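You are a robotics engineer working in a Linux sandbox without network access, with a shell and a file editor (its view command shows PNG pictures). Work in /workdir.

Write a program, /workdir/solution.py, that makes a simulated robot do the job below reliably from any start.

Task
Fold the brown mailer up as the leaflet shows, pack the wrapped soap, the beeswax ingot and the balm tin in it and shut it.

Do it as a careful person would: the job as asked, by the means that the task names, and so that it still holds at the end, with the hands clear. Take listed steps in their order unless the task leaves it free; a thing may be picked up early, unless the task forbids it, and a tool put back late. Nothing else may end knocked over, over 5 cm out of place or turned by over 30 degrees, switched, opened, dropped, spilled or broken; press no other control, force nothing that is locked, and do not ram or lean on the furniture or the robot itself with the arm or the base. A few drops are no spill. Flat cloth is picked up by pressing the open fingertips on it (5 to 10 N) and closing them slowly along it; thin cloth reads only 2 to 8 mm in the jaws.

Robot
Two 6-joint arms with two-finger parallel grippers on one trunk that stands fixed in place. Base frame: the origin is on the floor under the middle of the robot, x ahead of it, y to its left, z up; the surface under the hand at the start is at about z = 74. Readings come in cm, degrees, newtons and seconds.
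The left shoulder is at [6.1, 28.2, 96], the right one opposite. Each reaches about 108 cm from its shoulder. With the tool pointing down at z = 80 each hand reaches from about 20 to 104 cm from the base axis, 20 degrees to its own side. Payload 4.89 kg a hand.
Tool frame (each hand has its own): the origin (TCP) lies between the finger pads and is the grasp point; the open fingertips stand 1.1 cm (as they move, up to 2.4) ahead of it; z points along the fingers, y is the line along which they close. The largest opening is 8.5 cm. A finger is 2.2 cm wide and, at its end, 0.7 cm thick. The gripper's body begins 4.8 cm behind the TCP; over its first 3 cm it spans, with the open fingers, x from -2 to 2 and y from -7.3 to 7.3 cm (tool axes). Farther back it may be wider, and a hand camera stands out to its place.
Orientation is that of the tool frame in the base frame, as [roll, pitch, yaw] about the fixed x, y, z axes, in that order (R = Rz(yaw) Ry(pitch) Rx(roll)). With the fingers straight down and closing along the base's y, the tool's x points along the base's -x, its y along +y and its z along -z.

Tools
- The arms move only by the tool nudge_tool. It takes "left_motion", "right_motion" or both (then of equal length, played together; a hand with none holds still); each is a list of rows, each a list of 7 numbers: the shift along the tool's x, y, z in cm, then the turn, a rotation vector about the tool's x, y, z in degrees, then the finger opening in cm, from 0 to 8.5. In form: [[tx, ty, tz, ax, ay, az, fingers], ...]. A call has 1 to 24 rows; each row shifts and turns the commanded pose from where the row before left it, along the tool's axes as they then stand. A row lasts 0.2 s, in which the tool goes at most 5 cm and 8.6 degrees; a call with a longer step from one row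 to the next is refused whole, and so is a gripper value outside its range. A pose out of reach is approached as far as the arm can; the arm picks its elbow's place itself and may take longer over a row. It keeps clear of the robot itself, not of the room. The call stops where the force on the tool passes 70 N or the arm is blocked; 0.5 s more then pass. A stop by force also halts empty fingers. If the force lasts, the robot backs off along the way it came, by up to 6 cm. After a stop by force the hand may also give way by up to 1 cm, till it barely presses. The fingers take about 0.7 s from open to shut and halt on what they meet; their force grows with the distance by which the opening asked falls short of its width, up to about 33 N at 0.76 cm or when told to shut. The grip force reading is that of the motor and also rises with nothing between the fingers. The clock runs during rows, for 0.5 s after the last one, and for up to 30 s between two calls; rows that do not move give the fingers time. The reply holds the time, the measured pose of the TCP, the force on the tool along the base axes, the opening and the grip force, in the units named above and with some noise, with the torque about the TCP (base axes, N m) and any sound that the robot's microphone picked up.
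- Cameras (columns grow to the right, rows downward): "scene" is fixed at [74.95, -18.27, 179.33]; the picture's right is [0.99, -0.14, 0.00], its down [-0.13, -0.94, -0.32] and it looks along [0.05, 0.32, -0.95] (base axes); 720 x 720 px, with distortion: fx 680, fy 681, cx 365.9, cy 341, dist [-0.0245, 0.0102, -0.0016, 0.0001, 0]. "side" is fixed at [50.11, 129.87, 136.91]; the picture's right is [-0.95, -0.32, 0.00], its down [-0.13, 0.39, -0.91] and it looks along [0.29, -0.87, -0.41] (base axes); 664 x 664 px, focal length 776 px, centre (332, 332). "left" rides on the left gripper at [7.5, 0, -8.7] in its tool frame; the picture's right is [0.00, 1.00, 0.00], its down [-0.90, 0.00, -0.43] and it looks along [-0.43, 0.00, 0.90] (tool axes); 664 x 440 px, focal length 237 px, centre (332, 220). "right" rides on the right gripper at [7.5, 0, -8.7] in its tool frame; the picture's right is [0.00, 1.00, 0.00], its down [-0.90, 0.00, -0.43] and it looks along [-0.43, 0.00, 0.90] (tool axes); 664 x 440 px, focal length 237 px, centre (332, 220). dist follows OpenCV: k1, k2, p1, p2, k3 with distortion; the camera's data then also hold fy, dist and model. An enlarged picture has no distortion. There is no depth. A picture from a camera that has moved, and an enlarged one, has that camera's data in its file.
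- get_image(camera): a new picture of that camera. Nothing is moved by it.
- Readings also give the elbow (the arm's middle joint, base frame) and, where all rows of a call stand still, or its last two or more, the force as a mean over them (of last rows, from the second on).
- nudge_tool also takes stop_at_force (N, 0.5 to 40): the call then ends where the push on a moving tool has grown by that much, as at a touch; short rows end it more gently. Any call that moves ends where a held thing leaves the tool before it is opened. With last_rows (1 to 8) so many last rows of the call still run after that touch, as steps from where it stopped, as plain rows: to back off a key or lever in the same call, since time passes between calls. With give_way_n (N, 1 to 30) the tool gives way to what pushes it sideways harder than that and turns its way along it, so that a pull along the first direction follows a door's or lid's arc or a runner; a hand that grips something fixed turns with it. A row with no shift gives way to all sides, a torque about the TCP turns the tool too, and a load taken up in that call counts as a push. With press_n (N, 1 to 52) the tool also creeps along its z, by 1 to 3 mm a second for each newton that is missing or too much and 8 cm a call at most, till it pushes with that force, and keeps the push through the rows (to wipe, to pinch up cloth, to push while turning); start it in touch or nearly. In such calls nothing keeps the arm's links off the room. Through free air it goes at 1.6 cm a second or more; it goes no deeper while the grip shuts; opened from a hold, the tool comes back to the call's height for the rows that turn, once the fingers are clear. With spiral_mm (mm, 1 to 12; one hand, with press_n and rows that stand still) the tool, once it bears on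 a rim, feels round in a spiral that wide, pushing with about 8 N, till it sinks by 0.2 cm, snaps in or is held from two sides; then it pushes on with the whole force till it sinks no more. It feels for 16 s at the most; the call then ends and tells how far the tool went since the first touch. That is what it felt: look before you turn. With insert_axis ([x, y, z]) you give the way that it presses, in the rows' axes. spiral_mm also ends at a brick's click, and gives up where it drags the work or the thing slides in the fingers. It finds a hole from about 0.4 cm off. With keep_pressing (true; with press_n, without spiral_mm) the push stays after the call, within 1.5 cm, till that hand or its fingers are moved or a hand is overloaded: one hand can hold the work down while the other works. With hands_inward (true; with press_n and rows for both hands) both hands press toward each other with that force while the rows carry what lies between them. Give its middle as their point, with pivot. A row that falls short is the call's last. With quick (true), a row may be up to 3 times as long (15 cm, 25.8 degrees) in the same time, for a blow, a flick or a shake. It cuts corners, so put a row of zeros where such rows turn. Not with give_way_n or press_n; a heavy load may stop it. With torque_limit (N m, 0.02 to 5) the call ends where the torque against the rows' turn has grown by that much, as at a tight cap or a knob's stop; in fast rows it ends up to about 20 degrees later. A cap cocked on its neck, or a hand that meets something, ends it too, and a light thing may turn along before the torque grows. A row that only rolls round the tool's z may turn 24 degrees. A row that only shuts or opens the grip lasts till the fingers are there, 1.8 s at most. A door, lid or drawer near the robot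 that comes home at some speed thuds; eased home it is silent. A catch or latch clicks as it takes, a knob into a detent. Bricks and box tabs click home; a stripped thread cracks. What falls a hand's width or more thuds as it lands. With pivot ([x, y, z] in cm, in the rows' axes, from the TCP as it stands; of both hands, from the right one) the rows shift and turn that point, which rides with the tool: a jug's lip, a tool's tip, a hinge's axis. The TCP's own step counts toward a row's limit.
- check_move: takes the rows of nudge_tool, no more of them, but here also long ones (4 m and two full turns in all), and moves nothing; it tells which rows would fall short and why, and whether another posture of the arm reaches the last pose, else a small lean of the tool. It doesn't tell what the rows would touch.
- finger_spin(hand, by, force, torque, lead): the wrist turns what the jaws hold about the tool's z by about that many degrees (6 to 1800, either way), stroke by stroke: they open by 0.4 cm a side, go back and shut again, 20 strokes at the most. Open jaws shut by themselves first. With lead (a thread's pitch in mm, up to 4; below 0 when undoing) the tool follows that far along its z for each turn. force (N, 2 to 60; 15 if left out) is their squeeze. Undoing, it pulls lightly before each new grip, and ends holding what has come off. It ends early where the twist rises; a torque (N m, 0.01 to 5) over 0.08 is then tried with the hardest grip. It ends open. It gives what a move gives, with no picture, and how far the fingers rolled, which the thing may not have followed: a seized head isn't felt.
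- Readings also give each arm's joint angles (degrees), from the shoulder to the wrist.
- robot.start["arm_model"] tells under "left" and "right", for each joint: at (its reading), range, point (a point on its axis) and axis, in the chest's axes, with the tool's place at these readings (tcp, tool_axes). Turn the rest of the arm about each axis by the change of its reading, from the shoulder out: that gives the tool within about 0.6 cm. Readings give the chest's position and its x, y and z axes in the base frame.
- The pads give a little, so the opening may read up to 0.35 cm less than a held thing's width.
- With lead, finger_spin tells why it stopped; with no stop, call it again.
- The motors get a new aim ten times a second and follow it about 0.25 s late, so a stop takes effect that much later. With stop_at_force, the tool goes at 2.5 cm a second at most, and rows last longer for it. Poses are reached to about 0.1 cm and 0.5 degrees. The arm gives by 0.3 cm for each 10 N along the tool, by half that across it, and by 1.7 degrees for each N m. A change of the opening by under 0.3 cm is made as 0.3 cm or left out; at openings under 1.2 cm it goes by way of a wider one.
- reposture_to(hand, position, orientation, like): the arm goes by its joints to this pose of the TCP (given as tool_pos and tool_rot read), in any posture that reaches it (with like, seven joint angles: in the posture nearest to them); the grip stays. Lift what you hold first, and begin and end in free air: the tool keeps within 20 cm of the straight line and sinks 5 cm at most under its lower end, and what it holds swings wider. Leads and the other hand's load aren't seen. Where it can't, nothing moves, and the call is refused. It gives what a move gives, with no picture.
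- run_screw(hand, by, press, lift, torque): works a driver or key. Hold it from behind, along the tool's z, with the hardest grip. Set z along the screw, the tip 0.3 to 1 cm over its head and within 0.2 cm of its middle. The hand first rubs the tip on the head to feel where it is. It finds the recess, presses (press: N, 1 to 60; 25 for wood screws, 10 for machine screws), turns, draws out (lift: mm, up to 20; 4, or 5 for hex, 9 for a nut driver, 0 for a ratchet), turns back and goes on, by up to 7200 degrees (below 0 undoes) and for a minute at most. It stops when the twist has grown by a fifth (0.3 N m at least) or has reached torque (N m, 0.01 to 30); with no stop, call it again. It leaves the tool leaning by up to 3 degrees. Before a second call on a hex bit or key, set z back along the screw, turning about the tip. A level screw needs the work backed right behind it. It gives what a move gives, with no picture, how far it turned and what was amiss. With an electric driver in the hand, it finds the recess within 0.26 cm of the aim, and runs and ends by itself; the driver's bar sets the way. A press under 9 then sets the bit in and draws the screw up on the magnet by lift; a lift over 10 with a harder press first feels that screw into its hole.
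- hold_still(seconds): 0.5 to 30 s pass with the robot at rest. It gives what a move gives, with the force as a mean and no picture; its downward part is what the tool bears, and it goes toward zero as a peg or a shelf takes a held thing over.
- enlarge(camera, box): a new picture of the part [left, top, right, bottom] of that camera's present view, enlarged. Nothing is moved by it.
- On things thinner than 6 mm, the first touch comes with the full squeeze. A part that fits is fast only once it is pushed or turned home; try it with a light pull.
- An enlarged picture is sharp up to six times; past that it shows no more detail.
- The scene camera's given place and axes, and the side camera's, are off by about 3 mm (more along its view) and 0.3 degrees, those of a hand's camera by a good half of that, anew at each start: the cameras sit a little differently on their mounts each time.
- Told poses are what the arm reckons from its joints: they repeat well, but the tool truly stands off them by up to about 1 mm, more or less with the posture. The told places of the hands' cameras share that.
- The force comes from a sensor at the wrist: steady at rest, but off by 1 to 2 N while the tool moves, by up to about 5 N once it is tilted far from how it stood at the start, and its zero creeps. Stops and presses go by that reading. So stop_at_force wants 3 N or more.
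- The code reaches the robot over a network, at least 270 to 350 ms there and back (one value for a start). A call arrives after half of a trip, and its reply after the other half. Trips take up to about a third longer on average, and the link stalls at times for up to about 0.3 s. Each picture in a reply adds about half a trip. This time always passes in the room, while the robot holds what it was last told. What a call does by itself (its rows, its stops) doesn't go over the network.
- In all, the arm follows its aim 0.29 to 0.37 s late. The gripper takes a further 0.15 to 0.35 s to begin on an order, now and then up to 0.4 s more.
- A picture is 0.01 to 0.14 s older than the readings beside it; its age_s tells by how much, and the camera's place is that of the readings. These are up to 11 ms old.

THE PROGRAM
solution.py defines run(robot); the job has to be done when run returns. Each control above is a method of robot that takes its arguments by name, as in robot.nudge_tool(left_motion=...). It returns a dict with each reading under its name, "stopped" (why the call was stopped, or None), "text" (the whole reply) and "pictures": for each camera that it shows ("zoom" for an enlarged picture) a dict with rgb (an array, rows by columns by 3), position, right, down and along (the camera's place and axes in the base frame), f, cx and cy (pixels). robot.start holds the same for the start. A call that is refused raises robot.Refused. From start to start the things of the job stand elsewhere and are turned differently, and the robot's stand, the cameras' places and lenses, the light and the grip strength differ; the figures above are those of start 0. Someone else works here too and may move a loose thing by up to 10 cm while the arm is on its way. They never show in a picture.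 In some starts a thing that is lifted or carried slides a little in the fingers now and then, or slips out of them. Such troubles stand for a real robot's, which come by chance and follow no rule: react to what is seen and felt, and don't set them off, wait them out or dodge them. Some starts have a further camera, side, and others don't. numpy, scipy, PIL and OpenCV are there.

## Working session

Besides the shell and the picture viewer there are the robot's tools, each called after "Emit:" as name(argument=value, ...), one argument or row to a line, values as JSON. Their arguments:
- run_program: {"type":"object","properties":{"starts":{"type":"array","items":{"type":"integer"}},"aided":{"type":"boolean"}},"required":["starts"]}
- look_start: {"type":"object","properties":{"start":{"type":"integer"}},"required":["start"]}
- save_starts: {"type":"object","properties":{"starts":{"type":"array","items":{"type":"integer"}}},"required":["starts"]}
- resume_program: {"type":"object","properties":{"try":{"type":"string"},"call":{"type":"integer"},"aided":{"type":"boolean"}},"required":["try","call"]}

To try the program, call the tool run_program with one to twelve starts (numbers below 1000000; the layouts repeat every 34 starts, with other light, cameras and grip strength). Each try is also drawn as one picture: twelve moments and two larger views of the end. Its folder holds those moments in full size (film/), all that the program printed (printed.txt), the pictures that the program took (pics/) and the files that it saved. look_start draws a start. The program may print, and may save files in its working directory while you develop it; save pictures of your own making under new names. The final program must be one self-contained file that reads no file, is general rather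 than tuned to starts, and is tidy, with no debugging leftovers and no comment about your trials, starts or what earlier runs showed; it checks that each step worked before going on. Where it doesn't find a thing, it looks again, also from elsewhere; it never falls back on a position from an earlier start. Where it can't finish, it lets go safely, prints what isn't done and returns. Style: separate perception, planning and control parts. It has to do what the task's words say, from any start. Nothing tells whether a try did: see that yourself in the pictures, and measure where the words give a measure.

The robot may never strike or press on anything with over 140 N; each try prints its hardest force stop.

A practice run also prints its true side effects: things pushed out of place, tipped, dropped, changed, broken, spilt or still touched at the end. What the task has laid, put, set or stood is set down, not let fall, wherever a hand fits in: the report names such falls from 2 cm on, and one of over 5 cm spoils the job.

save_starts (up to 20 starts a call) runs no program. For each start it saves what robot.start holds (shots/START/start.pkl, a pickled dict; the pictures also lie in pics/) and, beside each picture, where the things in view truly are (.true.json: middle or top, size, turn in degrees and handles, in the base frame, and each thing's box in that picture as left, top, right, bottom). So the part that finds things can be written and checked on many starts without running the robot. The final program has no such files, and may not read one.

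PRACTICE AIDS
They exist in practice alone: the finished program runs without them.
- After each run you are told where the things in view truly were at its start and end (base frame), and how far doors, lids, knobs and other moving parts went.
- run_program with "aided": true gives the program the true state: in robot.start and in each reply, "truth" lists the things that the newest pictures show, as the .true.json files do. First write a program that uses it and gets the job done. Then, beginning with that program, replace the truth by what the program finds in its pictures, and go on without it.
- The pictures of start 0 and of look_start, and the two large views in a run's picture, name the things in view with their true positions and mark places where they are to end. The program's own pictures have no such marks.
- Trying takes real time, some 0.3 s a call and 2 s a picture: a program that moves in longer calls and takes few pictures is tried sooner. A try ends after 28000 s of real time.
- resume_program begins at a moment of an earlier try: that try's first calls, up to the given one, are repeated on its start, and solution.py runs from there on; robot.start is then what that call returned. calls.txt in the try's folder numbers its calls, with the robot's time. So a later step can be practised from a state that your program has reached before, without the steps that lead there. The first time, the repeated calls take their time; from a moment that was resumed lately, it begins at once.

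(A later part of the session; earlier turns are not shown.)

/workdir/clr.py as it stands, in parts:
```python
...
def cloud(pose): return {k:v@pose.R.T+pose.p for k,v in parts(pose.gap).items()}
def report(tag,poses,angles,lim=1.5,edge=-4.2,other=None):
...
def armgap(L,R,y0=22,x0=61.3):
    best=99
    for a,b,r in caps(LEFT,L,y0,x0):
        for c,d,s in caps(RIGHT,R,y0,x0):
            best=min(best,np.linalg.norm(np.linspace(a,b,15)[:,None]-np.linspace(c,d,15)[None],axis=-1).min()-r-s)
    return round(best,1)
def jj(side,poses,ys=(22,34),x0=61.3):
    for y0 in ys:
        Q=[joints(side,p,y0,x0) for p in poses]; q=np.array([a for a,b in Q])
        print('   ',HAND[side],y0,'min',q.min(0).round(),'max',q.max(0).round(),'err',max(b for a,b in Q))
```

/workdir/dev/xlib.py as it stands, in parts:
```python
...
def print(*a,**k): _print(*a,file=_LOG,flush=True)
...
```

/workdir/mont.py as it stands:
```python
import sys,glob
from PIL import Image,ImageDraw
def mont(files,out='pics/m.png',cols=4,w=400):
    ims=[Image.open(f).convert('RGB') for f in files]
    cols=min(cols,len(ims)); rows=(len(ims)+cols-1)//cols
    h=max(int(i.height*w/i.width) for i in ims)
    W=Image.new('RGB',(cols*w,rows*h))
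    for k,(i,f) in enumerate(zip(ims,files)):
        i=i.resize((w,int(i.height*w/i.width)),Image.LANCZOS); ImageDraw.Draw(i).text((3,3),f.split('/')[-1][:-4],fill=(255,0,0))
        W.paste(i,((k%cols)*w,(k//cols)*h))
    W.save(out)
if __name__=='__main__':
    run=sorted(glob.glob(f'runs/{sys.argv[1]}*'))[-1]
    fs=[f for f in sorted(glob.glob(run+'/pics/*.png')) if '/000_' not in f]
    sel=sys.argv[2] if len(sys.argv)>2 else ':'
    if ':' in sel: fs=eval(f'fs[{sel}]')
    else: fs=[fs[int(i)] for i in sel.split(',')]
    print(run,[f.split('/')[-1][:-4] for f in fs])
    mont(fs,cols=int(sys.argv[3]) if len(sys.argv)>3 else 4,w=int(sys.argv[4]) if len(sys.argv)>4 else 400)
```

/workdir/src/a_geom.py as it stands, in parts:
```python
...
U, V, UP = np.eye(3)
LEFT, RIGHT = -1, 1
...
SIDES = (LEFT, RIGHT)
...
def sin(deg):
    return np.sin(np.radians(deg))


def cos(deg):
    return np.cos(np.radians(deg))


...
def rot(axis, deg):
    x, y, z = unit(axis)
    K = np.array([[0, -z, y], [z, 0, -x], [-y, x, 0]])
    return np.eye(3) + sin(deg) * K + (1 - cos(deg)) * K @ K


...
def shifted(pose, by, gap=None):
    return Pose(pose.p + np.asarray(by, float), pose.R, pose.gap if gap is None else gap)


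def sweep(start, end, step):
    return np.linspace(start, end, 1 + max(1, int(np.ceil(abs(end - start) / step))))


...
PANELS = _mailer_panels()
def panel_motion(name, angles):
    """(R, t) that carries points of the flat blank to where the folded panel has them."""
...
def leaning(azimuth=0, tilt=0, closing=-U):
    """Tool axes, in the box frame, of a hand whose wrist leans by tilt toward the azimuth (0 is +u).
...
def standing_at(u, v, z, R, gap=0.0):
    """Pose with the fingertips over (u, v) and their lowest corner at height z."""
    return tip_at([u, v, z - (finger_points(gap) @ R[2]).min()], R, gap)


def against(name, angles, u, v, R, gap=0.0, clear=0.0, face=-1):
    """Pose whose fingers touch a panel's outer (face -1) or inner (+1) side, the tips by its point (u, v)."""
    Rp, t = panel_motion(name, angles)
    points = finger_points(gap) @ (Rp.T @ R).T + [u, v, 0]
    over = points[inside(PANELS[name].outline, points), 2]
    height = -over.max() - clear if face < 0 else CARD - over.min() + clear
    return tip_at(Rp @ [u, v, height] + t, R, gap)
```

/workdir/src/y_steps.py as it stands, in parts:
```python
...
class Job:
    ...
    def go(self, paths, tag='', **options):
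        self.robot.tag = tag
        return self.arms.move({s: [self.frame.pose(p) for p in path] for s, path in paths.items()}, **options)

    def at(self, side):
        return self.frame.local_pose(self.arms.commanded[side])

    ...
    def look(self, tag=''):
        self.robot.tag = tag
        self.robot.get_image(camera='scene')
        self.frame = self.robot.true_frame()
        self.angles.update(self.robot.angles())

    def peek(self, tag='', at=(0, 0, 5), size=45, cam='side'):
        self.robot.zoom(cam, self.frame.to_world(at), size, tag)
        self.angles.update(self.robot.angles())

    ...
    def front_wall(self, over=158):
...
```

Emit:
run_program(
  starts=[33,5],
  aided=true,
)

```text
start 33: the program ran to its end; ended at 49 s after 21 calls; force stops 0; side effects: none; picture: runs/014_start33/film.png
truly, at the start (base frame, cm): brown mailer middle [73.3, 28.8, 74.1], turned -97.0 degrees; wrapped soap middle [89.6, -13.8, 75.8], turned -15.0 degrees; brown mailer inside top [73.7, 28.8, 74.3], turned -97.0 degrees; beeswax ingot middle [87.5, -21.7, 75.7], turned -15.0 degrees; balm tin middle [85.5, -29.7, 75.7], turned -15.0 degrees; brown mailer front wall middle [63.6, 30.0, 74.1], turned to 0.0 degrees (shut 90.0, open 0.0); brown mailer right front ear middle [62.2, 17.2, 74.1], turned to -0.0 degrees (shut 90.0, open 0.0); brown mailer right outer wall middle [71.7, 15.2, 74.1], turned to 0.0 degrees (shut 90.0, open 0.0); brown mailer right wall top middle [71.3, 11.5, 74.1], turned to 0.0 degrees (shut 90.0, open 0.0); brown mailer back wall middle [83.0, 27.7, 74.1], turned to -0.0 degrees (shut 90.0, open 0.0); brown mailer right inner wall middle [70.8, 7.8, 74.1], turned to 0.0 degrees (shut 90.0,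 open 0.0); brown mailer left front ear middle [65.2, 42.8, 74.1], turned to -0.0 degrees (shut 90.0, open 0.0); brown mailer right back ear middle [81.4, 14.9, 74.1], turned to 0.0 degrees (shut 90.0, open 0.0); brown mailer left outer wall middle [74.9, 42.5, 74.1], turned to 0.0 degrees (shut 90.0, open 0.0); brown mailer left wall top middle [75.3, 46.2, 74.1], turned to 0.0 degrees (shut 90.0, open 0.0); brown mailer left back ear middle [84.4, 40.5, 74.1], turned to 0.0 degrees (shut 90.0, open 0.0)
truly, at the end (base frame, cm): brown mailer middle [60.6, 22.0, 74.1], turned -89.0 degrees; wrapped soap middle [89.6, -13.8, 75.8], turned -15.0 degrees; brown mailer inside top [61.0, 22.0, 74.3], turned -89.0 degrees; beeswax ingot middle [87.5, -21.7, 75.7], turned -15.0 degrees; balm tin middle [85.5, -29.7, 75.7], turned -15.0 degrees; brown mailer right inner wall middle [60.9, 0.8, 74.2], turned to 0.3 degrees (shut 90.0, open 0.0); brown mailer right wall top middle [60.9, 4.5, 74.2], turned to -0.3 degrees (shut 90.0, open 0.0); brown mailer right outer wall middle [60.8, 8.3, 74.2], turned to 0.0 degrees (shut 90.0, open 0.0); brown mailer right back ear middle [67.9, 9.3, 77.3], turned to -1.2 degrees (shut 90.0, open 0.0); brown mailer left lid wing middle [67.5, 33.9, 87.1], turned to 1.4 degrees (shut 90.0, open 0.0); brown mailer right lid wing middle [67.9, 10.4, 87.1], turned to 0.0 degrees (shut 90.0, open 0.0); brown mailer right front ear middle [51.1, 9.0, 74.1], turned to -0.1 degrees (shut 90.0, open 0.0); brown mailer tuck flap middle [66.7, 22.1, 96.2], turned to 1.0 degrees (shut 90.0, open 0.0); brown mailer left back ear middle [67.5, 35.0, 77.3], turned to -1.2 degrees (shut 90.0, open 0.0); brown mailer lid middle [67.7, 22.1, 87.0],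 turned to 17.4 degrees (shut 90.0, open 0.0); brown mailer back wall middle [67.7, 22.1, 77.5], turned to 78.4 degrees (shut 90.0, open 0.0)
truly, parts that move: brown mailer front wall turns from 90 (shut) to 0 (open) degrees: 0 at the start, -2.2 to 0 on the way, -1.4 at the end; brown mailer right front ear turns from 90 (shut) to 0 (open) degrees: -0 at the start, -0.1 to -0 on the way, -0.1 at the end; brown mailer right outer wall turns from 90 (shut) to 0 (open) degrees: 0 at the start, 0 to 2.3 on the way, 0 at the end; brown mailer right wall top turns from 90 (shut) to 0 (open) degrees: 0 at the start, -0.3 to 1.9 on the way, -0.3 at the end; brown mailer back wall turns from 90 (shut) to 0 (open) degrees: -0 at the start, -0.8 to 78.4 on the way, 78.4 at the end; brown mailer right inner wall turns from 90 (shut) to 0 (open) degrees: 0 at the start, 0 to 1.8 on the way, 0.3 at the end; brown mailer left front ear turns from 90 (shut) to 0 (open) degrees: -0 at the start, -0.1 to -0 on the way, -0.1 at the end; brown mailer right back ear turns from 90 (shut) to 0 (open) degrees: 0 at the start, -6.7 to 0.9 on the way, -1.2 at the end
FAIL the arm was stopped: stopped in row 3 (right hand): the held thing left the tool; the commanded pose is now the measured one

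start 5: the program ran to its end; ended at 50 s after 21 calls; force stops 0; side effects: none; picture: runs/014_start5/film.png
truly, at the start (base frame, cm): brown mailer middle [75.2, 28.6, 74.1], turned -84.0 degrees; wrapped soap middle [81.5, -13.9, 75.8], turned -75.0 degrees; brown mailer inside top [75.6, 28.6, 74.3], turned -84.0 degrees; beeswax ingot middle [73.6, -16.0, 75.7], turned -75.0 degrees; balm tin middle [65.7, -18.1, 75.7], turned -75.0 degrees; brown mailer left outer wall middle [73.9, 42.3, 74.1], turned to 0.0 degrees (shut 90.0, open 0.0); brown mailer left front ear middle [64.3, 40.5, 74.1], turned to -0.0 degrees (shut 90.0, open 0.0); brown mailer front wall middle [65.5, 27.6, 74.1], turned to 0.0 degrees (shut 90.0, open 0.0); brown mailer left wall top middle [73.5, 46.0, 74.1], turned to 0.0 degrees (shut 90.0, open 0.0); brown mailer left inner wall middle [73.1, 49.7, 74.1], turned to 0.0 degrees (shut 90.0, open 0.0); brown mailer left back ear middle [83.6, 42.3, 74.1], turned to 0.0 degrees (shut 90.0, open 0.0); brown mailer back wall middle [85.0, 29.5, 74.1], turned to -0.0 degrees (shut 90.0, open 0.0); order board middle [73.6, -16.0, 74.4], turned -75.0 degrees; brown mailer right front ear middle [66.8, 14.8, 74.1], turned to -0.0 degrees (shut 90.0, open 0.0); brown mailer right outer wall middle [76.5, 14.9, 74.1], turned to 0.0 degrees (shut 90.0, open 0.0); brown mailer left lid wing middle [93.5, 42.2, 74.1], turned to 0.0 degrees (shut 90.0, open 0.0)
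truly, at the end (base frame, cm): brown mailer middle [60.3, 22.1, 74.1], turned -87.0 degrees; wrapped soap middle [81.5, -13.9, 75.8], turned -75.0 degrees; brown mailer inside top [60.7, 22.1, 74.3], turned -87.0 degrees; beeswax ingot middle [73.6, -16.0, 75.7], turned -75.0 degrees; balm tin middle [65.7, -18.1, 75.7], turned -75.0 degrees; brown mailer right inner wall middle [61.4, 0.9, 74.2], turned to 0.3 degrees (shut 90.0, open 0.0); brown mailer right wall top middle [61.2, 4.6, 74.2], turned to -0.3 degrees (shut 90.0, open 0.0); brown mailer right outer wall middle [61.0, 8.3, 74.2], turned to 0.0 degrees (shut 90.0, open 0.0); brown mailer right back ear middle [68.1, 9.6, 77.3], turned to -1.1 degrees (shut 90.0, open 0.0); brown mailer left lid wing middle [67.0, 34.2, 87.1], turned to 1.4 degrees (shut 90.0, open 0.0); brown mailer right lid wing middle [68.3, 10.7, 87.1], turned to 0.0 degrees (shut 90.0, open 0.0); brown mailer right front ear middle [51.3, 8.7, 74.1], turned to 0.1 degrees (shut 90.0, open 0.0); brown mailer tuck flap middle [67.0, 22.4, 96.2], turned to 0.4 degrees (shut 90.0, open 0.0); brown mailer lid middle [67.7, 22.5, 87.0], turned to 17.7 degrees (shut 90.0, open 0.0); brown mailer left back ear middle [66.8, 35.3, 77.3], turned to -1.1 degrees (shut 90.0, open 0.0); order board middle [73.6, -16.0, 74.4], turned -75.0 degrees
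truly, parts that move: brown mailer left outer wall turns from 90 (shut) to 0 (open) degrees: 0 at the start, 0 to 0 on the way, -0 at the end; brown mailer left front ear turns from 90 (shut) to 0 (open) degrees: -0 at the start, -0 to -0 on the way, 0 at the end; brown mailer front wall turns from 90 (shut) to 0 (open) degrees: 0 at the start, -2.4 to 0 on the way, -1.5 at the end; brown mailer left wall top turns from 90 (shut) to 0 (open) degrees: 0 at the start, 0 to 0 on the way, 0 at the end; brown mailer left inner wall turns from 90 (shut) to 0 (open) degrees: 0 at the start, 0 to 0 on the way, 0 at the end; brown mailer left back ear turns from 90 (shut) to 0 (open) degrees: 0 at the start, -1.1 to 0 on the way, -1.1 at the end; brown mailer back wall turns from 90 (shut) to 0 (open) degrees: -0 at the start, -0.7 to 3.8 on the way, 3.8 at the end; brown mailer right front ear turns from 90 (shut) to 0 (open) degrees: -0 at the start, -0 to 0.1 on the way, 0.1 at the end
FAIL the arm was stopped: stopped in row 3 (right hand): the held thing left the tool; the commanded pose is now the measured one
```

```bash
cd /workdir && ./lg 014 +9 260 | grep -v '^left_\|^right_\|^chest'; python3 mont.py 014_start33 : 3 600
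```

```text
/workdir/runs/014_start33
[9] under t=24.6 | l [-7.03 27.72 2.39] F[-0.8 0.5 -0.8] g0.0 p-14
[10] let down t=26.8 | r [ 2.98 -10.81 1.39] F[ 0.7 0.3 -1.1] g0.0 p42
[11] to hold t=30.3 | r [20.95 0.86 1.86] F[0.3 0.6 0.6] g7.53 p22
[12] hold t=33.0 | r [20.95 0.95 0.44] F[ 0.5 -1.6 20.6] g7.73 p22
[13] held LOOK scene ([61.3, 21.9, 75.7], -91.0, 6) Rinner=1.8 Rtop=1.9 Router=2.3 Rbear=0.9 lid=2.8 back=3.6
[14] fold back t=40.1 | l [ -7. -10.98 12.39] F[0.2 0.7 0.8] g0.0 p-27 | r [20.71 1.33 0.44] F[-0.1 -2.3 20.4] g7.73 p22
[15] t=42.0 | l [ -7.05 -14.01 6.36] F[-0.2 0.7 0.7] g0.0 p-29 | r [20.72 1.34 0.44] F[-0.1 -2.4 20.3] g7.73 p22
[16] back over LOOK side ([60.6, 22.0, 74.2], -89.0, 0) Rbear=-6.7 Lwing=1.4 flap=1.0 front=-1.4 lid=37.6
[17] ease t=46.4 | l [-7. 8.7 21.32] F[-0.1 -0.1 -1. ] g0.0 p-18 | r [20.72 1.34 0.43] F[-0.2 -2.4 20.7] g7.73 p22
[18] back free LOOK side ([60.6, 22.0, 74.2], -89.0, 0) flap=1.0 Rbear=-1.2 Lwing=1.4 lid=17.4 Lbear=-1.2 back=78.4
[19] away t=48.2 stopped in row 3 (right hand): the held thing left the tool; the commanded pose is now the measured one | l [-16.77 10.14 21.25] F[-0.4 0.7 -0.3] g0.0 p-26 | r [20.75 1.27 5.38] F[ 0.2 0.2 -0.4] g7.39 p22
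FAIL the arm was stopped: stopped in row 3 (right hand): the held thing left the tool; the commanded pose is now the measured one clock: 48.2
left joints allow a turn about the tool's z of: [220.0, -120.0]
right joints allow a turn about the tool's z of: [240.0, -100.0]
stopped in row 3 (right hand): the held thing left the tool; the commanded pose is now the measured one
[20] LOOK scene ([60.6, 22.0, 74.1], -89.0, 0) Rbear=-1.2 Lwing=1.4 flap=1.0 Lbear=-1.2 lid=17.4 back=78.4
[21] LOOK side ([60.6, 22.0, 74.1], -89.0, 0) Rbear=-1.2 Lwing=1.4 flap=1.0 Lbear=-1.2 lid=17.4 back=78.4
/workdir/runs/014_start5
[9] under t=24.9 | l [-7.07 27.67 2.35] F[-0.7 1.4 0.7] g0.0 p-15
[10] let down t=27.1 | r [ 2.97 -10.82 1.39] F[ 0. 0.5 -1.1] g0.0 p41
[11] to hold t=30.7 | r [20.98 0.89 1.87] F[0.1 0.1 0.6] g7.52 p21
[12] hold t=33.5 | r [20.96 0.96 0.47] F[ 0.1 -1.4 18.2] g7.84 p21
[13] held LOOK scene ([61.5, 21.9, 75.8], -90.0, 6) Rinner=1.9 Rtop=1.9 Router=2.5 Rbear=1.0 lid=2.9 back=3.8
[14] fold back t=39.8 | l [ -7.02 -11.12 12.41] F[-0. 3.2 2.2] g0.0 p-27 | r [20.8 1.21 0.46] F[-0.2 -2.7 18.4] g7.84 p21
[15] t=41.8 | l [ -7.02 -14.08 6.35] F[0.3 1.3 2.3] g0.0 p-29 | r [20.8 1.21 0.46] F[-0.1 -2.4 18.4] g7.84 p21
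[16] back over LOOK side ([60.3, 22.1, 74.2], -87.0, 0) Lwing=1.4 Rbear=-6.0 lid=38.2 front=-1.5
[17] ease t=46.4 | l [-7.03 8.55 21.35] F[-0.3 1.5 0.7] g0.0 p-18 | r [20.8 1.21 0.47] F[ 0. -2.4 18.6] g7.88 p21
[18] back free LOOK side ([60.3, 22.1, 74.2], -87.0, 0) Rbear=-1.1 Lwing=1.4 lid=17.7 Lbear=-1.1
[19] away t=48.4 stopped in row 3 (right hand): the held thing left the tool; the commanded pose is now the measured one | l [-15.72 9.83 21.31] F[-0.4 1. 0.8] g0.0 p-25 | r [20.78 1.18 4.75] F[-0.5 0.4 -0.9] g7.4 p21
FAIL the arm was stopped: stopped in row 3 (right hand): the held thing left the tool; the commanded pose is now the measured one clock: 48.4
left joints allow a turn about the tool's z of: [230.0, -120.0]
right joints allow a turn about the tool's z of: [240.0, -100.0]
stopped in row 3 (right hand): the held thing left the tool; the commanded pose is now the measured one
[20] LOOK scene ([60.3, 22.1, 74.1], -87.0, 0) Rbear=-1.1 Lwing=1.4 lid=17.7 Lbear=-1.1
[21] LOOK side ([60.3, 22.1, 74.1], -87.0, 0) Rbear=-1.1 Lwing=1.4 lid=17.7 Lbear=-1.1
runs/014_start33 ['008_scene', '017_scene', '021_zoom', '024_zoom', '026_scene', '027_side']
```

View /workdir/pics/m.png

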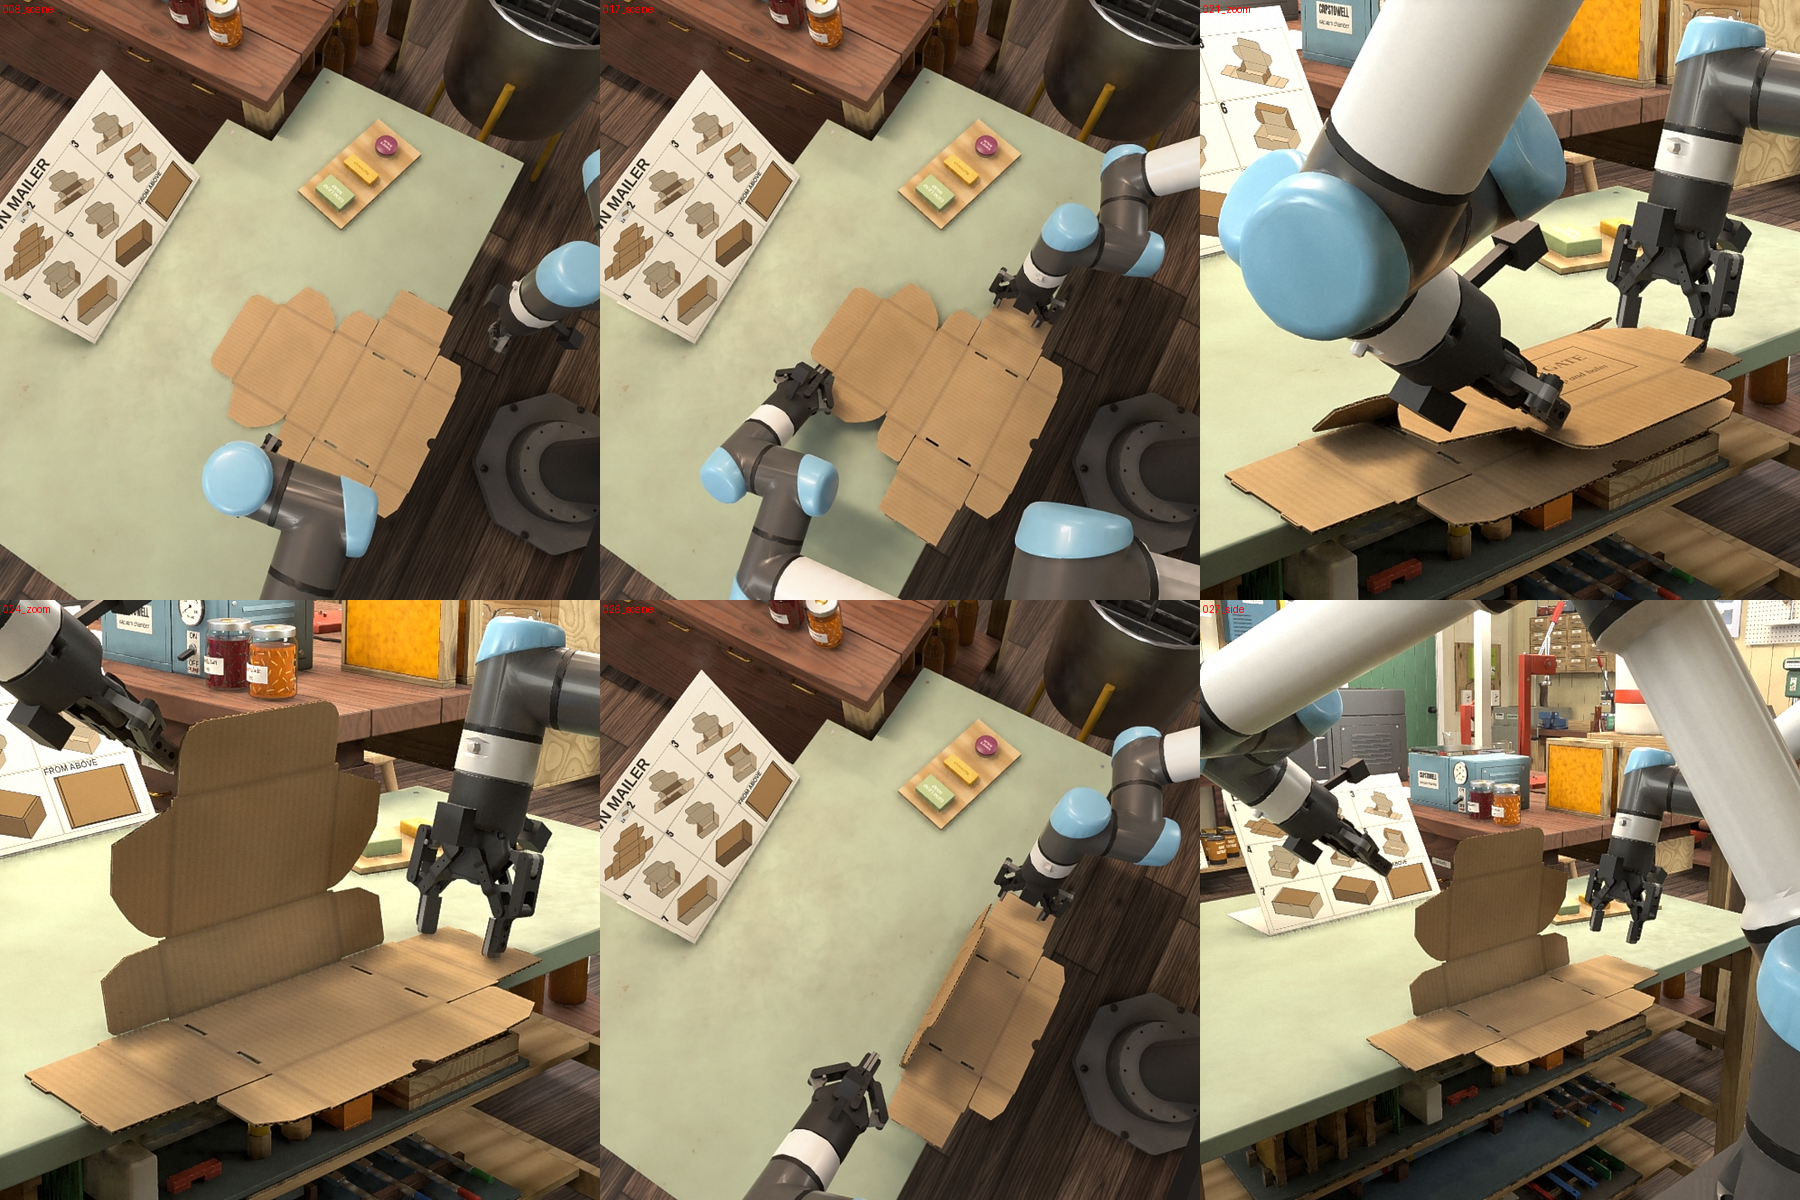

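```bash
cd /workdir && cat runs/014_start33/calls.txt | cut -c1-100 | tail -8; cat > src/e10.py <<'E'
def main(j):
    r=j.robot; j.look('resume')
    j.go({LEFT: [shifted(j.at(LEFT), (-14, 2, 0))], RIGHT: [shifted(j.at(RIGHT),(0,0,8),8.5)]}, 'away')
    j.look('back done')
    j.front_wall()
    j.look('end')
    j.peek('end')
E
./mk e10
```

```text
14 40.1 s nudge_tool
15 42.0 s nudge_tool
16 42.3 s enlarge
17 46.4 s nudge_tool
18 46.7 s enlarge
19 48.2 s nudge_tool
20 48.5 s get_image
21 49.0 s get_image
```

Emit:
resume_program(
  try="014_start33",
  call=18,
  aided=true,
)

```text
start 33: the program ran to its end; ended at 78 s after 16 calls; force stops 0; side effects: none; picture: runs/015_start33/film.png
truly, at the start (base frame, cm): brown mailer middle [73.3, 28.8, 74.1], turned -97.0 degrees; wrapped soap middle [89.6, -13.8, 75.8], turned -15.0 degrees; brown mailer inside top [73.7, 28.8, 74.3], turned -97.0 degrees; beeswax ingot middle [87.5, -21.7, 75.7], turned -15.0 degrees; balm tin middle [85.5, -29.7, 75.7], turned -15.0 degrees; brown mailer front wall middle [63.6, 30.0, 74.1], turned to 0.0 degrees (shut 90.0, open 0.0); brown mailer right front ear middle [62.2, 17.2, 74.1], turned to -0.0 degrees (shut 90.0, open 0.0); brown mailer right outer wall middle [71.7, 15.2, 74.1], turned to 0.0 degrees (shut 90.0, open 0.0); brown mailer right wall top middle [71.3, 11.5, 74.1], turned to 0.0 degrees (shut 90.0, open 0.0); brown mailer back wall middle [83.0, 27.7, 74.1], turned to -0.0 degrees (shut 90.0, open 0.0); brown mailer right inner wall middle [70.8, 7.8, 74.1], turned to 0.0 degrees (shut 90.0, open 0.0); brown mailer left front ear middle [65.2, 42.8, 74.1], turned to -0.0 degrees (shut 90.0, open 0.0); brown mailer right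 back ear middle [81.4, 14.9, 74.1], turned to 0.0 degrees (shut 90.0, open 0.0); brown mailer left outer wall middle [74.9, 42.5, 74.1], turned to 0.0 degrees (shut 90.0, open 0.0); brown mailer left wall top middle [75.3, 46.2, 74.1], turned to 0.0 degrees (shut 90.0, open 0.0); brown mailer left back ear middle [84.4, 40.5, 74.1], turned to 0.0 degrees (shut 90.0, open 0.0)
truly, at the end (base frame, cm): brown mailer middle [61.2, 22.0, 74.1], turned -87.0 degrees; wrapped soap middle [89.6, -13.8, 75.8], turned -15.0 degrees; brown mailer inside top [61.6, 22.0, 74.3], turned -87.0 degrees; beeswax ingot middle [87.5, -21.7, 75.7], turned -15.0 degrees; balm tin middle [85.5, -29.7, 75.7], turned -15.0 degrees; brown mailer left lid wing middle [67.8, 34.2, 87.1], turned to 1.4 degrees (shut 90.0, open 0.0); brown mailer left inner wall middle [60.0, 43.2, 74.2], turned to -0.4 degrees (shut 90.0, open 0.0); brown mailer left wall top middle [60.2, 39.5, 74.2], turned to -0.3 degrees (shut 90.0, open 0.0); brown mailer left front ear middle [53.0, 34.4, 77.3], turned to -11.0 degrees (shut 90.0, open 0.0); brown mailer left outer wall middle [60.4, 35.7, 74.2], turned to 0.4 degrees (shut 90.0, open 0.0); brown mailer left back ear middle [67.6, 35.3, 77.3], turned to -1.2 degrees (shut 90.0, open 0.0); brown mailer right front ear middle [54.5, 8.8, 77.3], turned to -11.0 degrees (shut 90.0, open 0.0); brown mailer right wall top middle [62.3, 4.6, 74.2], turned to -0.3 degrees (shut 90.0, open 0.0); brown mailer right inner wall middle [62.5, 0.9, 74.2], turned to 0.2 degrees (shut 90.0, open 0.0); brown mailer right outer wall middle [62.1, 8.3, 74.2], turned to 0.0 degrees (shut 90.0, open 0.0); brown mailer lid middle [68.6, 22.5, 87.0], turned to 17.1 degrees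 (shut 90.0, open 0.0)
truly, parts that move: brown mailer front wall turns from 90 (shut) to 0 (open) degrees: 0 at the start, -2.2 to 147.3 on the way, 80 at the end; brown mailer right front ear turns from 90 (shut) to 0 (open) degrees: -0 at the start, -27.9 to -0 on the way, -11 at the end; brown mailer right outer wall turns from 90 (shut) to 0 (open) degrees: 0 at the start, 0 to 2.3 on the way, 0 at the end; brown mailer right wall top turns from 90 (shut) to 0 (open) degrees: 0 at the start, -0.3 to 1.9 on the way, -0.3 at the end; brown mailer back wall turns from 90 (shut) to 0 (open) degrees: -0 at the start, -0.8 to 78.4 on the way, 77.8 at the end; brown mailer right inner wall turns from 90 (shut) to 0 (open) degrees: 0 at the start, 0 to 1.8 on the way, 0.2 at the end; brown mailer left front ear turns from 90 (shut) to 0 (open) degrees: -0 at the start, -27.9 to -0 on the way, -11 at the end; brown mailer right back ear turns from 90 (shut) to 0 (open) degrees: 0 at the start, -6.7 to 0.9 on the way, -1.2 at the end
```

```bash
cd /workdir && ./lg 015 +1 260 | grep -v '^left_\|^right_\|^chest'; python3 mont.py 015_start33 -4: 2 700
```

```text
/workdir/runs/015_start33
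[1] resume LOOK scene ([60.6, 22.0, 74.2], -89.0, 0) flap=1.0 Rbear=-1.2 Lwing=1.4 lid=17.4 Lbear=-1.2 back=78.4
[2] away t=49.7 | l [-20.7 11.6 21.27] F[ 0.7 0.1 -0.3] g0.0 p-29 | r [21. 1.5 7.84] F[ 0.2 0.7 -0.4] g8.51 p22
[3] back done LOOK scene ([60.6, 22.0, 74.1], -89.0, 0) Rbear=-1.2 Lwing=1.4 Lbear=-1.2 lid=17.4 back=78.4 flap=1.0
[4] under front t=54.9 | l [-21.98 -1.95 13.94] F[0.3 0.6 0. ] g0.0 p-30 | r [ 2.79 -10.68 -5.19] F[0.8 0.1 1.4] g0.0 p41
[5] to hold t=57.4 | l [-7.53 0.96 1.91] F[-0.5 -0.1 0.2] g0.0 p-20
[6] hold t=59.5 | l [-7.53 0.97 0.59] F[ 4.4 -9.3 46.4] g0.0 p-21
[7] break front t=62.4 | l [-7.52 1.01 0.59] F[ 3. -11.4 49.4] g0.0 p-21 | r [ 2.83 -11.02 2.15] F[ 0.2 -1.9 -2.2] g0.0 p42
[8] front broken LOOK scene ([60.8, 22.0, 74.1], -89.0, 0) Louter=1.0 front=39.6 Lbear=-1.2 back=77.8 Lwing=1.4 lid=17.2
[9] fold front 158 t=67.8 | l [-7.56 1.13 0.57] F[ 3.6 -4.3 47.1] g0.0 p-21 | r [ 2.88 -2.34 2.97] F[ 1.9 -12.9 15.3] g0.0 p35
[10] LOOK side ([61.3, 22.0, 74.1], -87.0, 0) front=146.7 Lfear=-27.1 Lbear=-1.2 Rfear=-27.1 back=77.8 Lwing=1.4 Rbear=-1.2
[11] front over LOOK side ([61.3, 22.0, 74.1], -87.0, 0) front=147.3 Lfear=-27.9 Lbear=-1.2 Rfear=-27.9 back=77.8 Lwing=1.4 Rbear=-1.2
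[12] ease t=73.4 | l [-7.57 1.16 0.57] F[ 3.2 -4.3 48.3] g0.0 p-21 | r [ 2.84 -9.34 3.8 ] F[0.8 0.7 0.8] g0.0 p40
[13] front free LOOK side ([61.3, 22.0, 74.1], -87.0, 0) front=80.0 Lbear=-1.2 Lfear=-11.0 Rfear=-11.0 back=77.8 Lwing=1.4 lid=17.2
[14] t=76.8 | l [-19.97 -1.99 12.04] F[-0.3 0. -0.3] g0.0 p-29 | r [ 16.84 -12.36 15.65] F[0.1 0.6 0.7] g0.0 p27
[15] end LOOK scene ([61.2, 22.0, 74.1], -87.0, 0) Lwing=1.4 Lfear=-11.0 Lbear=-1.2 Rfear=-11.0 lid=17.1
[16] end LOOK side ([61.2, 22.0, 74.1], -87.0, 0) Lwing=1.4 Lfear=-11.0 Lbear=-1.2 Rfear=-11.0 lid=17.1
runs/015_start33 ['040_zoom', '043_zoom', '045_scene', '046_zoom']
```

View /workdir/pics/m.png

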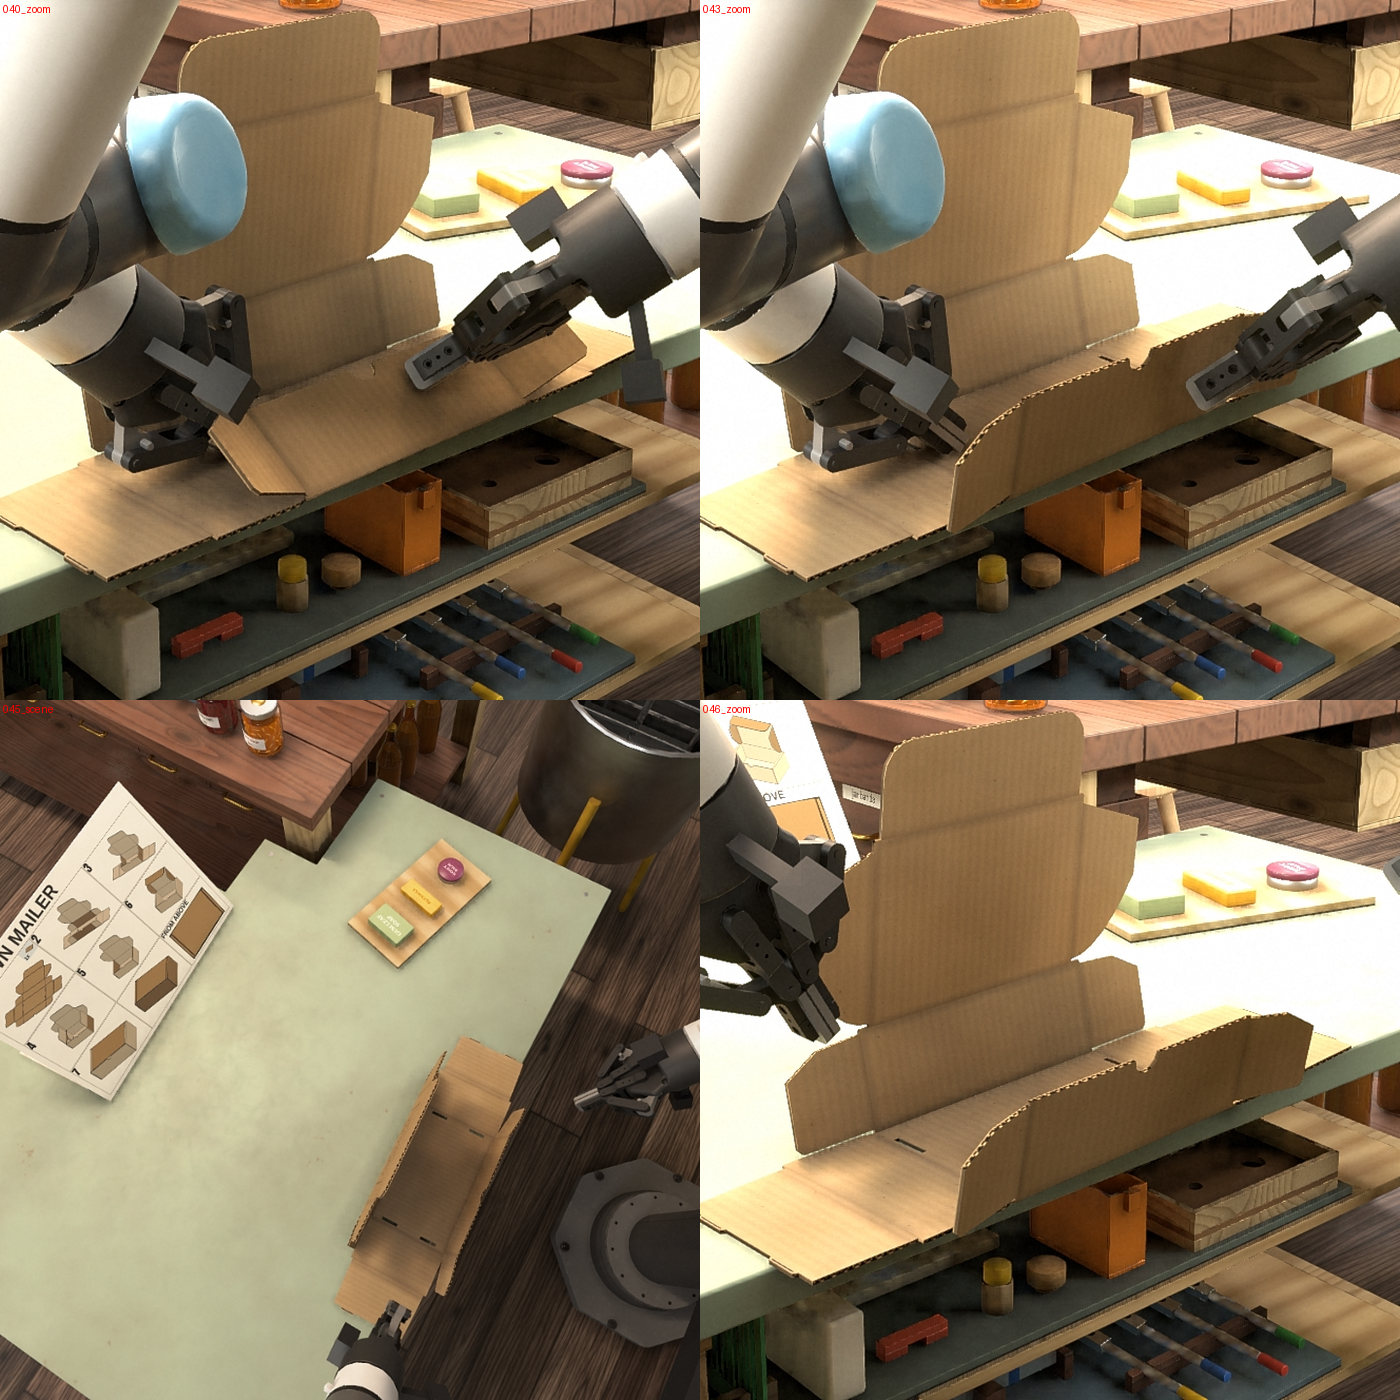

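```bash
cd /workdir && cat >> clr.py <<'E'
# ---- fast clearance through a per-panel signed distance map
from functools import lru_cache
_SD={}
def _sd(name):
    if name not in _SD:
        poly=PANELS[name].outline; lo=poly.min(0)-8; n=((poly.max(0)+8-lo)/.1).astype(int)
        m=np.zeros(n[::-1],np.uint8); cv2.fillPoly(m,[np.round((poly-lo)/.1*16).astype(np.int32)],1,shift=4)
        _SD[name]=(lo,n,ndimage.distance_transform_edt(m==0)*.1)
    return _SD[name]
def dist_panel(name,angles,pts,mot=None):
    R,t=mot or panel_motion(name,angles); q=(pts-t)@R; lo,n,D=_sd(name)
    i=np.clip(np.round((q[:,:2]-lo)/.1).astype(int),0,n-1); d=D[i[:,1],i[:,0]]; dz=np.abs(q[:,2]-.15)-.15
    return np.where(d==0,dz,np.hypot(d,np.maximum(dz,0))).min()
_parts=parts
@lru_cache(200)
def _pc(g): return _parts(g)
def parts(g): return _pc(round(float(g),1))
def score(poses,angles,skip=(),edge=-4.2,names=None,other=None):
    """least clearance, pads on the panels in skip left out"""
    best=9
    for p,a in zip(poses,angles):
        C=cloud(p); rest=np.vstack([v for k,v in C.items() if k!='pad']); al=np.vstack([rest,C['pad']])
        for n in names or PANELS: best=min(best,dist_panel(n,a,rest if n in skip else al))
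        best=min(best,np.maximum(al[:,2],edge-al[:,1]).min())
    return best
def rolled(az,tilt,roll):
    return leaning(az,tilt,rot(UP,roll)@-U)
E
cat > /tmp/ear.py <<'E'
exec(open('/workdir/clr.py').read())
import itertools
s=RIGHT
for first in ('front ear','back ear'):
  for ear,sv in (('front ear',-1),('back ear',1)):
    base={'front':79,'back':78,'lid':10}
    if ear!=first: base[first,s]=82
    names=['front','back','lid',('wing',s),('front ear',s),('back ear',s),('outer',s),'floor']
    print(first,'first;',ear)
    for a in (-15,40,95,150):
        res=[]
        for az in range(-60,61,15):
          for tilt in (25,35,45,55,65):
            for cl,nm in ((-V,'-V'),(-U,'-U')):
                if nm=='-U' and 0: continue
                R=leaning(az,tilt,cl) if nm=='-V' else leaning(az,tilt,-np.array([cos(az),sin(az),0]))
                A={**base,(ear,s):a}
                try: p=against((ear,s),A,s*14.3,sv*9.6,R)
                except ValueError: continue
                res.append((round(score([p],[A],skip=[(ear,s)],names=names),1),az,tilt,nm))
        res.sort(reverse=True); print('  ',a,[(float(r[0]),)+r[1:] for r in res[:9]])
E
time python3 /tmp/ear.py
```

```text
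front ear first; front ear
   -15 [(1.2, -60, 65, '-U'), (1.0, -60, 55, '-U'), (0.9, -45, 65, '-U'), (0.8, -45, 55, '-U'), (0.8, -60, 65, '-V'), (0.7, -60, 55, '-V'), (0.7, -60, 45, '-U'), (0.5, -30, 65, '-U'), (0.5, -45, 45, '-U')]
   40 [(1.9, -60, 65, '-V'), (1.8, -45, 65, '-V'), (1.6, -30, 65, '-V'), (1.6, -45, 55, '-V'), (1.6, -60, 55, '-V'), (1.5, -30, 65, '-U'), (1.5, -45, 65, '-U'), (1.5, -60, 65, '-U'), (1.4, -15, 65, '-U')]
   95 [(1.9, 15, 55, '-V'), (1.9, 0, 55, '-V'), (1.8, 15, 65, '-U'), (1.8, 15, 45, '-V'), (1.8, 0, 65, '-U'), (1.8, -15, 65, '-U'), (1.7, 30, 55, '-V'), (1.7, 30, 45, '-V'), (1.7, 0, 45, '-V')]
   150 [(1.7, 15, 65, '-U'), (1.5, 30, 55, '-V'), (1.5, 15, 55, '-U'), (1.4, 15, 45, '-U'), (1.3, 30, 45, '-V'), (1.3, 0, 65, '-U'), (1.2, 45, 35, '-V'), (1.2, 30, 35, '-U'), (1.2, 0, 55, '-U')]
front ear first; back ear
   -15 [(1.0, 60, 65, '-U'), (1.0, 60, 55, '-U'), (0.9, 45, 65, '-U'), (0.7, 60, 45, '-U'), (0.7, 45, 55, '-U'), (0.6, 60, 55, '-V'), (0.5, 45, 45, '-U'), (0.5, 30, 65, '-U'), (0.4, 60, 45, '-V')]
   40 [(1.5, 60, 55, '-V'), (1.5, 45, 65, '-U'), (1.5, 45, 55, '-V'), (1.5, 30, 65, '-U'), (1.4, 30, 55, '-V'), (1.4, 15, 65, '-U'), (1.2, 45, 45, '-V'), (1.2, 30, 55, '-U'), (1.2, 0, 65, '-U')]
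   95 [(1.9, -15, 55, '-V'), (1.8, 0, 65, '-U'), (1.8, -15, 65, '-U'), (1.8, -30, 65, '-U'), (1.7, -30, 45, '-V'), (1.6, -15, 45, '-V'), (1.6, -30, 55, '-V'), (1.5, 0, 55, '-U'), (1.5, -15, 55, '-U')]
   150 [(1.7, -15, 65, '-U'), (1.6, -15, 55, '-U'), (1.5, -30, 45, '-U'), (1.3, -60, 35, '-V'), (1.2, -30, 55, '-U'), (1.1, -45, 35, '-V'), (1.0, -60, 25, '-V'), (0.9, -30, 65, '-U'), (0.9, -30, 35, '-U')]
back ear first; front ear
   -15 [(1.2, -60, 65, '-U'), (1.0, -60, 55, '-U'), (0.9, -45, 65, '-U'), (0.8, -45, 55, '-U'), (0.8, -60, 65, '-V'), (0.7, -60, 55, '-V'), (0.7, -60, 45, '-U'), (0.5, -30, 65, '-U'), (0.5, -45, 45, '-U')]
   40 [(1.9, -60, 65, '-V'), (1.8, -45, 65, '-V'), (1.6, -30, 65, '-V'), (1.6, -45, 55, '-V'), (1.6, -60, 55, '-V'), (1.5, -30, 65, '-U'), (1.5, -45, 65, '-U'), (1.5, -60, 65, '-U'), (1.4, -15, 65, '-U')]
   95 [(1.9, 15, 55, '-V'), (1.9, 0, 55, '-V'), (1.8, 15, 65, '-U'), (1.8, 15, 45, '-V'), (1.8, 0, 65, '-U'), (1.8, -15, 65, '-U'), (1.7, 0, 45, '-V'), (1.7, -15, 55, '-V'), (1.6, 30, 45, '-V')]
   150 [(1.7, 15, 65, '-U'), (1.5, 15, 55, '-U'), (1.4, 15, 45, '-U'), (1.3, 0, 65, '-U'), (1.2, 30, 35, '-U'), (1.2, 0, 55, '-U'), (1.2, 0, 45, '-U'), (1.1, 45, 35, '-V'), (1.1, 30, 35, '-V')]
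back ear first; back ear
   -15 [(1.0, 60, 65, '-U'), (1.0, 60, 55, '-U'), (0.9, 45, 65, '-U'), (0.7, 60, 45, '-U'), (0.7, 45, 55, '-U'), (0.6, 60, 55, '-V'), (0.5, 45, 45, '-U'), (0.5, 30, 65, '-U'), (0.4, 60, 45, '-V')]
   40 [(1.5, 60, 55, '-V'), (1.5, 45, 65, '-U'), (1.5, 45, 55, '-V'), (1.5, 30, 65, '-U'), (1.4, 30, 55, '-V'), (1.4, 15, 65, '-U'), (1.2, 45, 45, '-V'), (1.2, 30, 55, '-U'), (1.2, 0, 65, '-U')]
   95 [(1.9, -15, 55, '-V'), (1.8, 0, 65, '-U'), (1.8, -15, 65, '-U'), (1.7, -30, 55, '-V'), (1.7, -30, 45, '-V'), (1.6, -15, 45, '-V'), (1.5, 0, 55, '-U'), (1.5, -15, 55, '-U'), (1.5, -30, 65, '-U')]
   150 [(1.6, -45, 55, '-V'), (1.6, -45, 45, '-V'), (1.5, -15, 55, '-U'), (1.5, -30, 45, '-U'), (1.5, -45, 45, '-U'), (1.5, -60, 45, '-V'), (1.5, -60, 45, '-U'), (1.4, -30, 55, '-V'), (1.4, -60, 35, '-V')]
real	0m3.788s
user	0m3.501s
sys	0m0.207s
```

```bash
cd /workdir && cat >> src/a_geom.py <<'E'


def from_side(side, azimuth, tilt):
    """Tool axes of a hand that leans out to its own side (toward +v with the azimuth), its camera on top."""
    return leaning(90 - side * (90 - azimuth), tilt, -side * V)
E
cat > /tmp/ear.py <<'E'
exec(open('/workdir/clr.py').read())
for s in SIDES:
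  for ear,sv,azs in (('back ear',1,(30,30,-30)),('front ear',-1,(-25,-20,12))):
    base={'front':79,'back':78,'lid':10,('back ear',s):82,('back ear',-s):82,('front ear',-s):82}
    A=[{**base,(ear,s):a} for a in sweep(-22,150,10)]
    P=[against((ear,s),a,s*14.3,sv*9.6,from_side(s,np.interp(a[ear,s],(-22,30,150),azs),55)) for a in A]
    H=standing_at(-s*2,-1,.3,leaning(-90,8),8.5)
    report(f'{s} {ear}',P,A,other=H); jj(s,P[::3]); print('   armgap',[armgap(*((p,H) if s<0 else (H,p))) for p in P[::4]])
    report('holder',[H],A[-1]); jj(-s,[H])
E
time python3 /tmp/ear.py
```

```text
-1 back ear pad-Lback ear -0.1@1; link-Lback ear 0.1@0; cam-table 0.6@0; link-Lwing 1.4@17; cam-Linner 1.4@18; hand-other 2.9@18
    left 22 min [ -25.   35.   65.   74.   36. -137.] max [-20.  56. 125. 175.  59. -95.] err 0.0
    left 34 min [ -36.   35.   56.   66.   35. -144.] max [ -28.   60.  121.  150.   65. -117.] err 0.0
   armgap [np.float64(17.2), np.float64(19.2), np.float64(19.5), np.float64(15.8), np.float64(11.8)]
holder pad-floor 0.0@0; pad-table 0.3@0; link-Rfront ear 1.0@0
    right 22 min [ 41.  57.  65. 128.  95.  41.] max [ 41.  57.  65. 128.  95.  41.] err 0.0
    right 34 min [ 47.  74.  30. 110.  96.  47.] max [ 47.  74.  30. 110.  96.  47.] err 0.0
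-1 front ear pad-Lfront ear -0.1@1; link-Lfront ear 0.1@0; hand-other 1.0@18; link-Lback ear 1.1@18; cam-Linner 1.4@18; link-front 1.4@18
    left 22 min [ -40.   27.  110.  106.   38. -133.] max [ -22.   34.  141.  147.   47. -130.] err 0.0
    left 34 min [ -52.   27.  103.   95.   43. -147.] max [ -33.   36.  131.  125.   55. -143.] err 0.0
   armgap [np.float64(19.7), np.float64(19.5), np.float64(18.0), np.float64(15.3), np.float64(12.4)]
holder pad-floor 0.0@0; pad-table 0.3@0; link-Rfront ear 1.0@0; link-Lfront ear 1.2@0
    right 22 min [ 41.  57.  65. 128.  95.  41.] max [ 41.  57.  65. 128.  95.  41.] err 0.0
    right 34 min [ 47.  74.  30. 110.  96.  47.] max [ 47.  74.  30. 110.  96.  47.] err 0.0
1 back ear pad-Rback ear -0.1@0; link-Rback ear 0.1@0; cam-table 0.6@0; link-Rwing 1.4@17; cam-Rinner 1.4@18; hand-other 2.9@18
    right 22 min [  13.   52.   58.   98.   35. -100.] max [ 26.  62.  96. 201.  63. -40.] err 0.0
    right 34 min [ 21.  60.  41. 100.  35. -87.] max [ 35.  71.  80. 193.  70. -33.] err 0.0
   armgap [np.float64(22.5), np.float64(21.7), np.float64(19.5), np.float64(15.8), np.float64(11.8)]
holder pad-floor 0.0@0; pad-table 0.3@0; link-Lfront ear 1.0@0
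    left 22 min [  5.  32. 118. 158.  91.   5.] max [  5.  32. 118. 158.  91.   5.] err 0.0
    left 34 min [ -8.  30. 122. 160.  89.  -8.] max [ -8.  30. 122. 160.  89.  -8.] err 0.0
1 front ear pad-Rfront ear -0.1@0; link-Rfront ear 0.1@0; hand-other 1.0@18; link-Rback ear 1.0@18; cam-Rinner 1.4@18; link-front 1.4@18
    right 22 min [ 18.  49.  95. 158.  36. -67.] max [ 24.  50. 121. 217.  57. -42.] err 0.0
    right 34 min [ 29.  54.  78. 161.  39. -53.] max [ 35.  59. 105. 210.  66. -33.] err 0.0
   armgap [np.float64(19.7), np.float64(19.5), np.float64(18.0), np.float64(15.2), np.float64(12.4)]
holder pad-floor 0.0@0; pad-table 0.3@0; link-Lfront ear 1.0@0; link-Rfront ear 1.2@0
    left 22 min [  5.  32. 118. 158.  91.   5.] max [  5.  32. 118. 158.  91.   5.] err 0.0
    left 34 min [ -8.  30. 122. 160.  89.  -8.] max [ -8.  30. 122. 160.  89.  -8.] err 0.0
real	0m3.012s
user	0m2.951s
sys	0m0.092s
```

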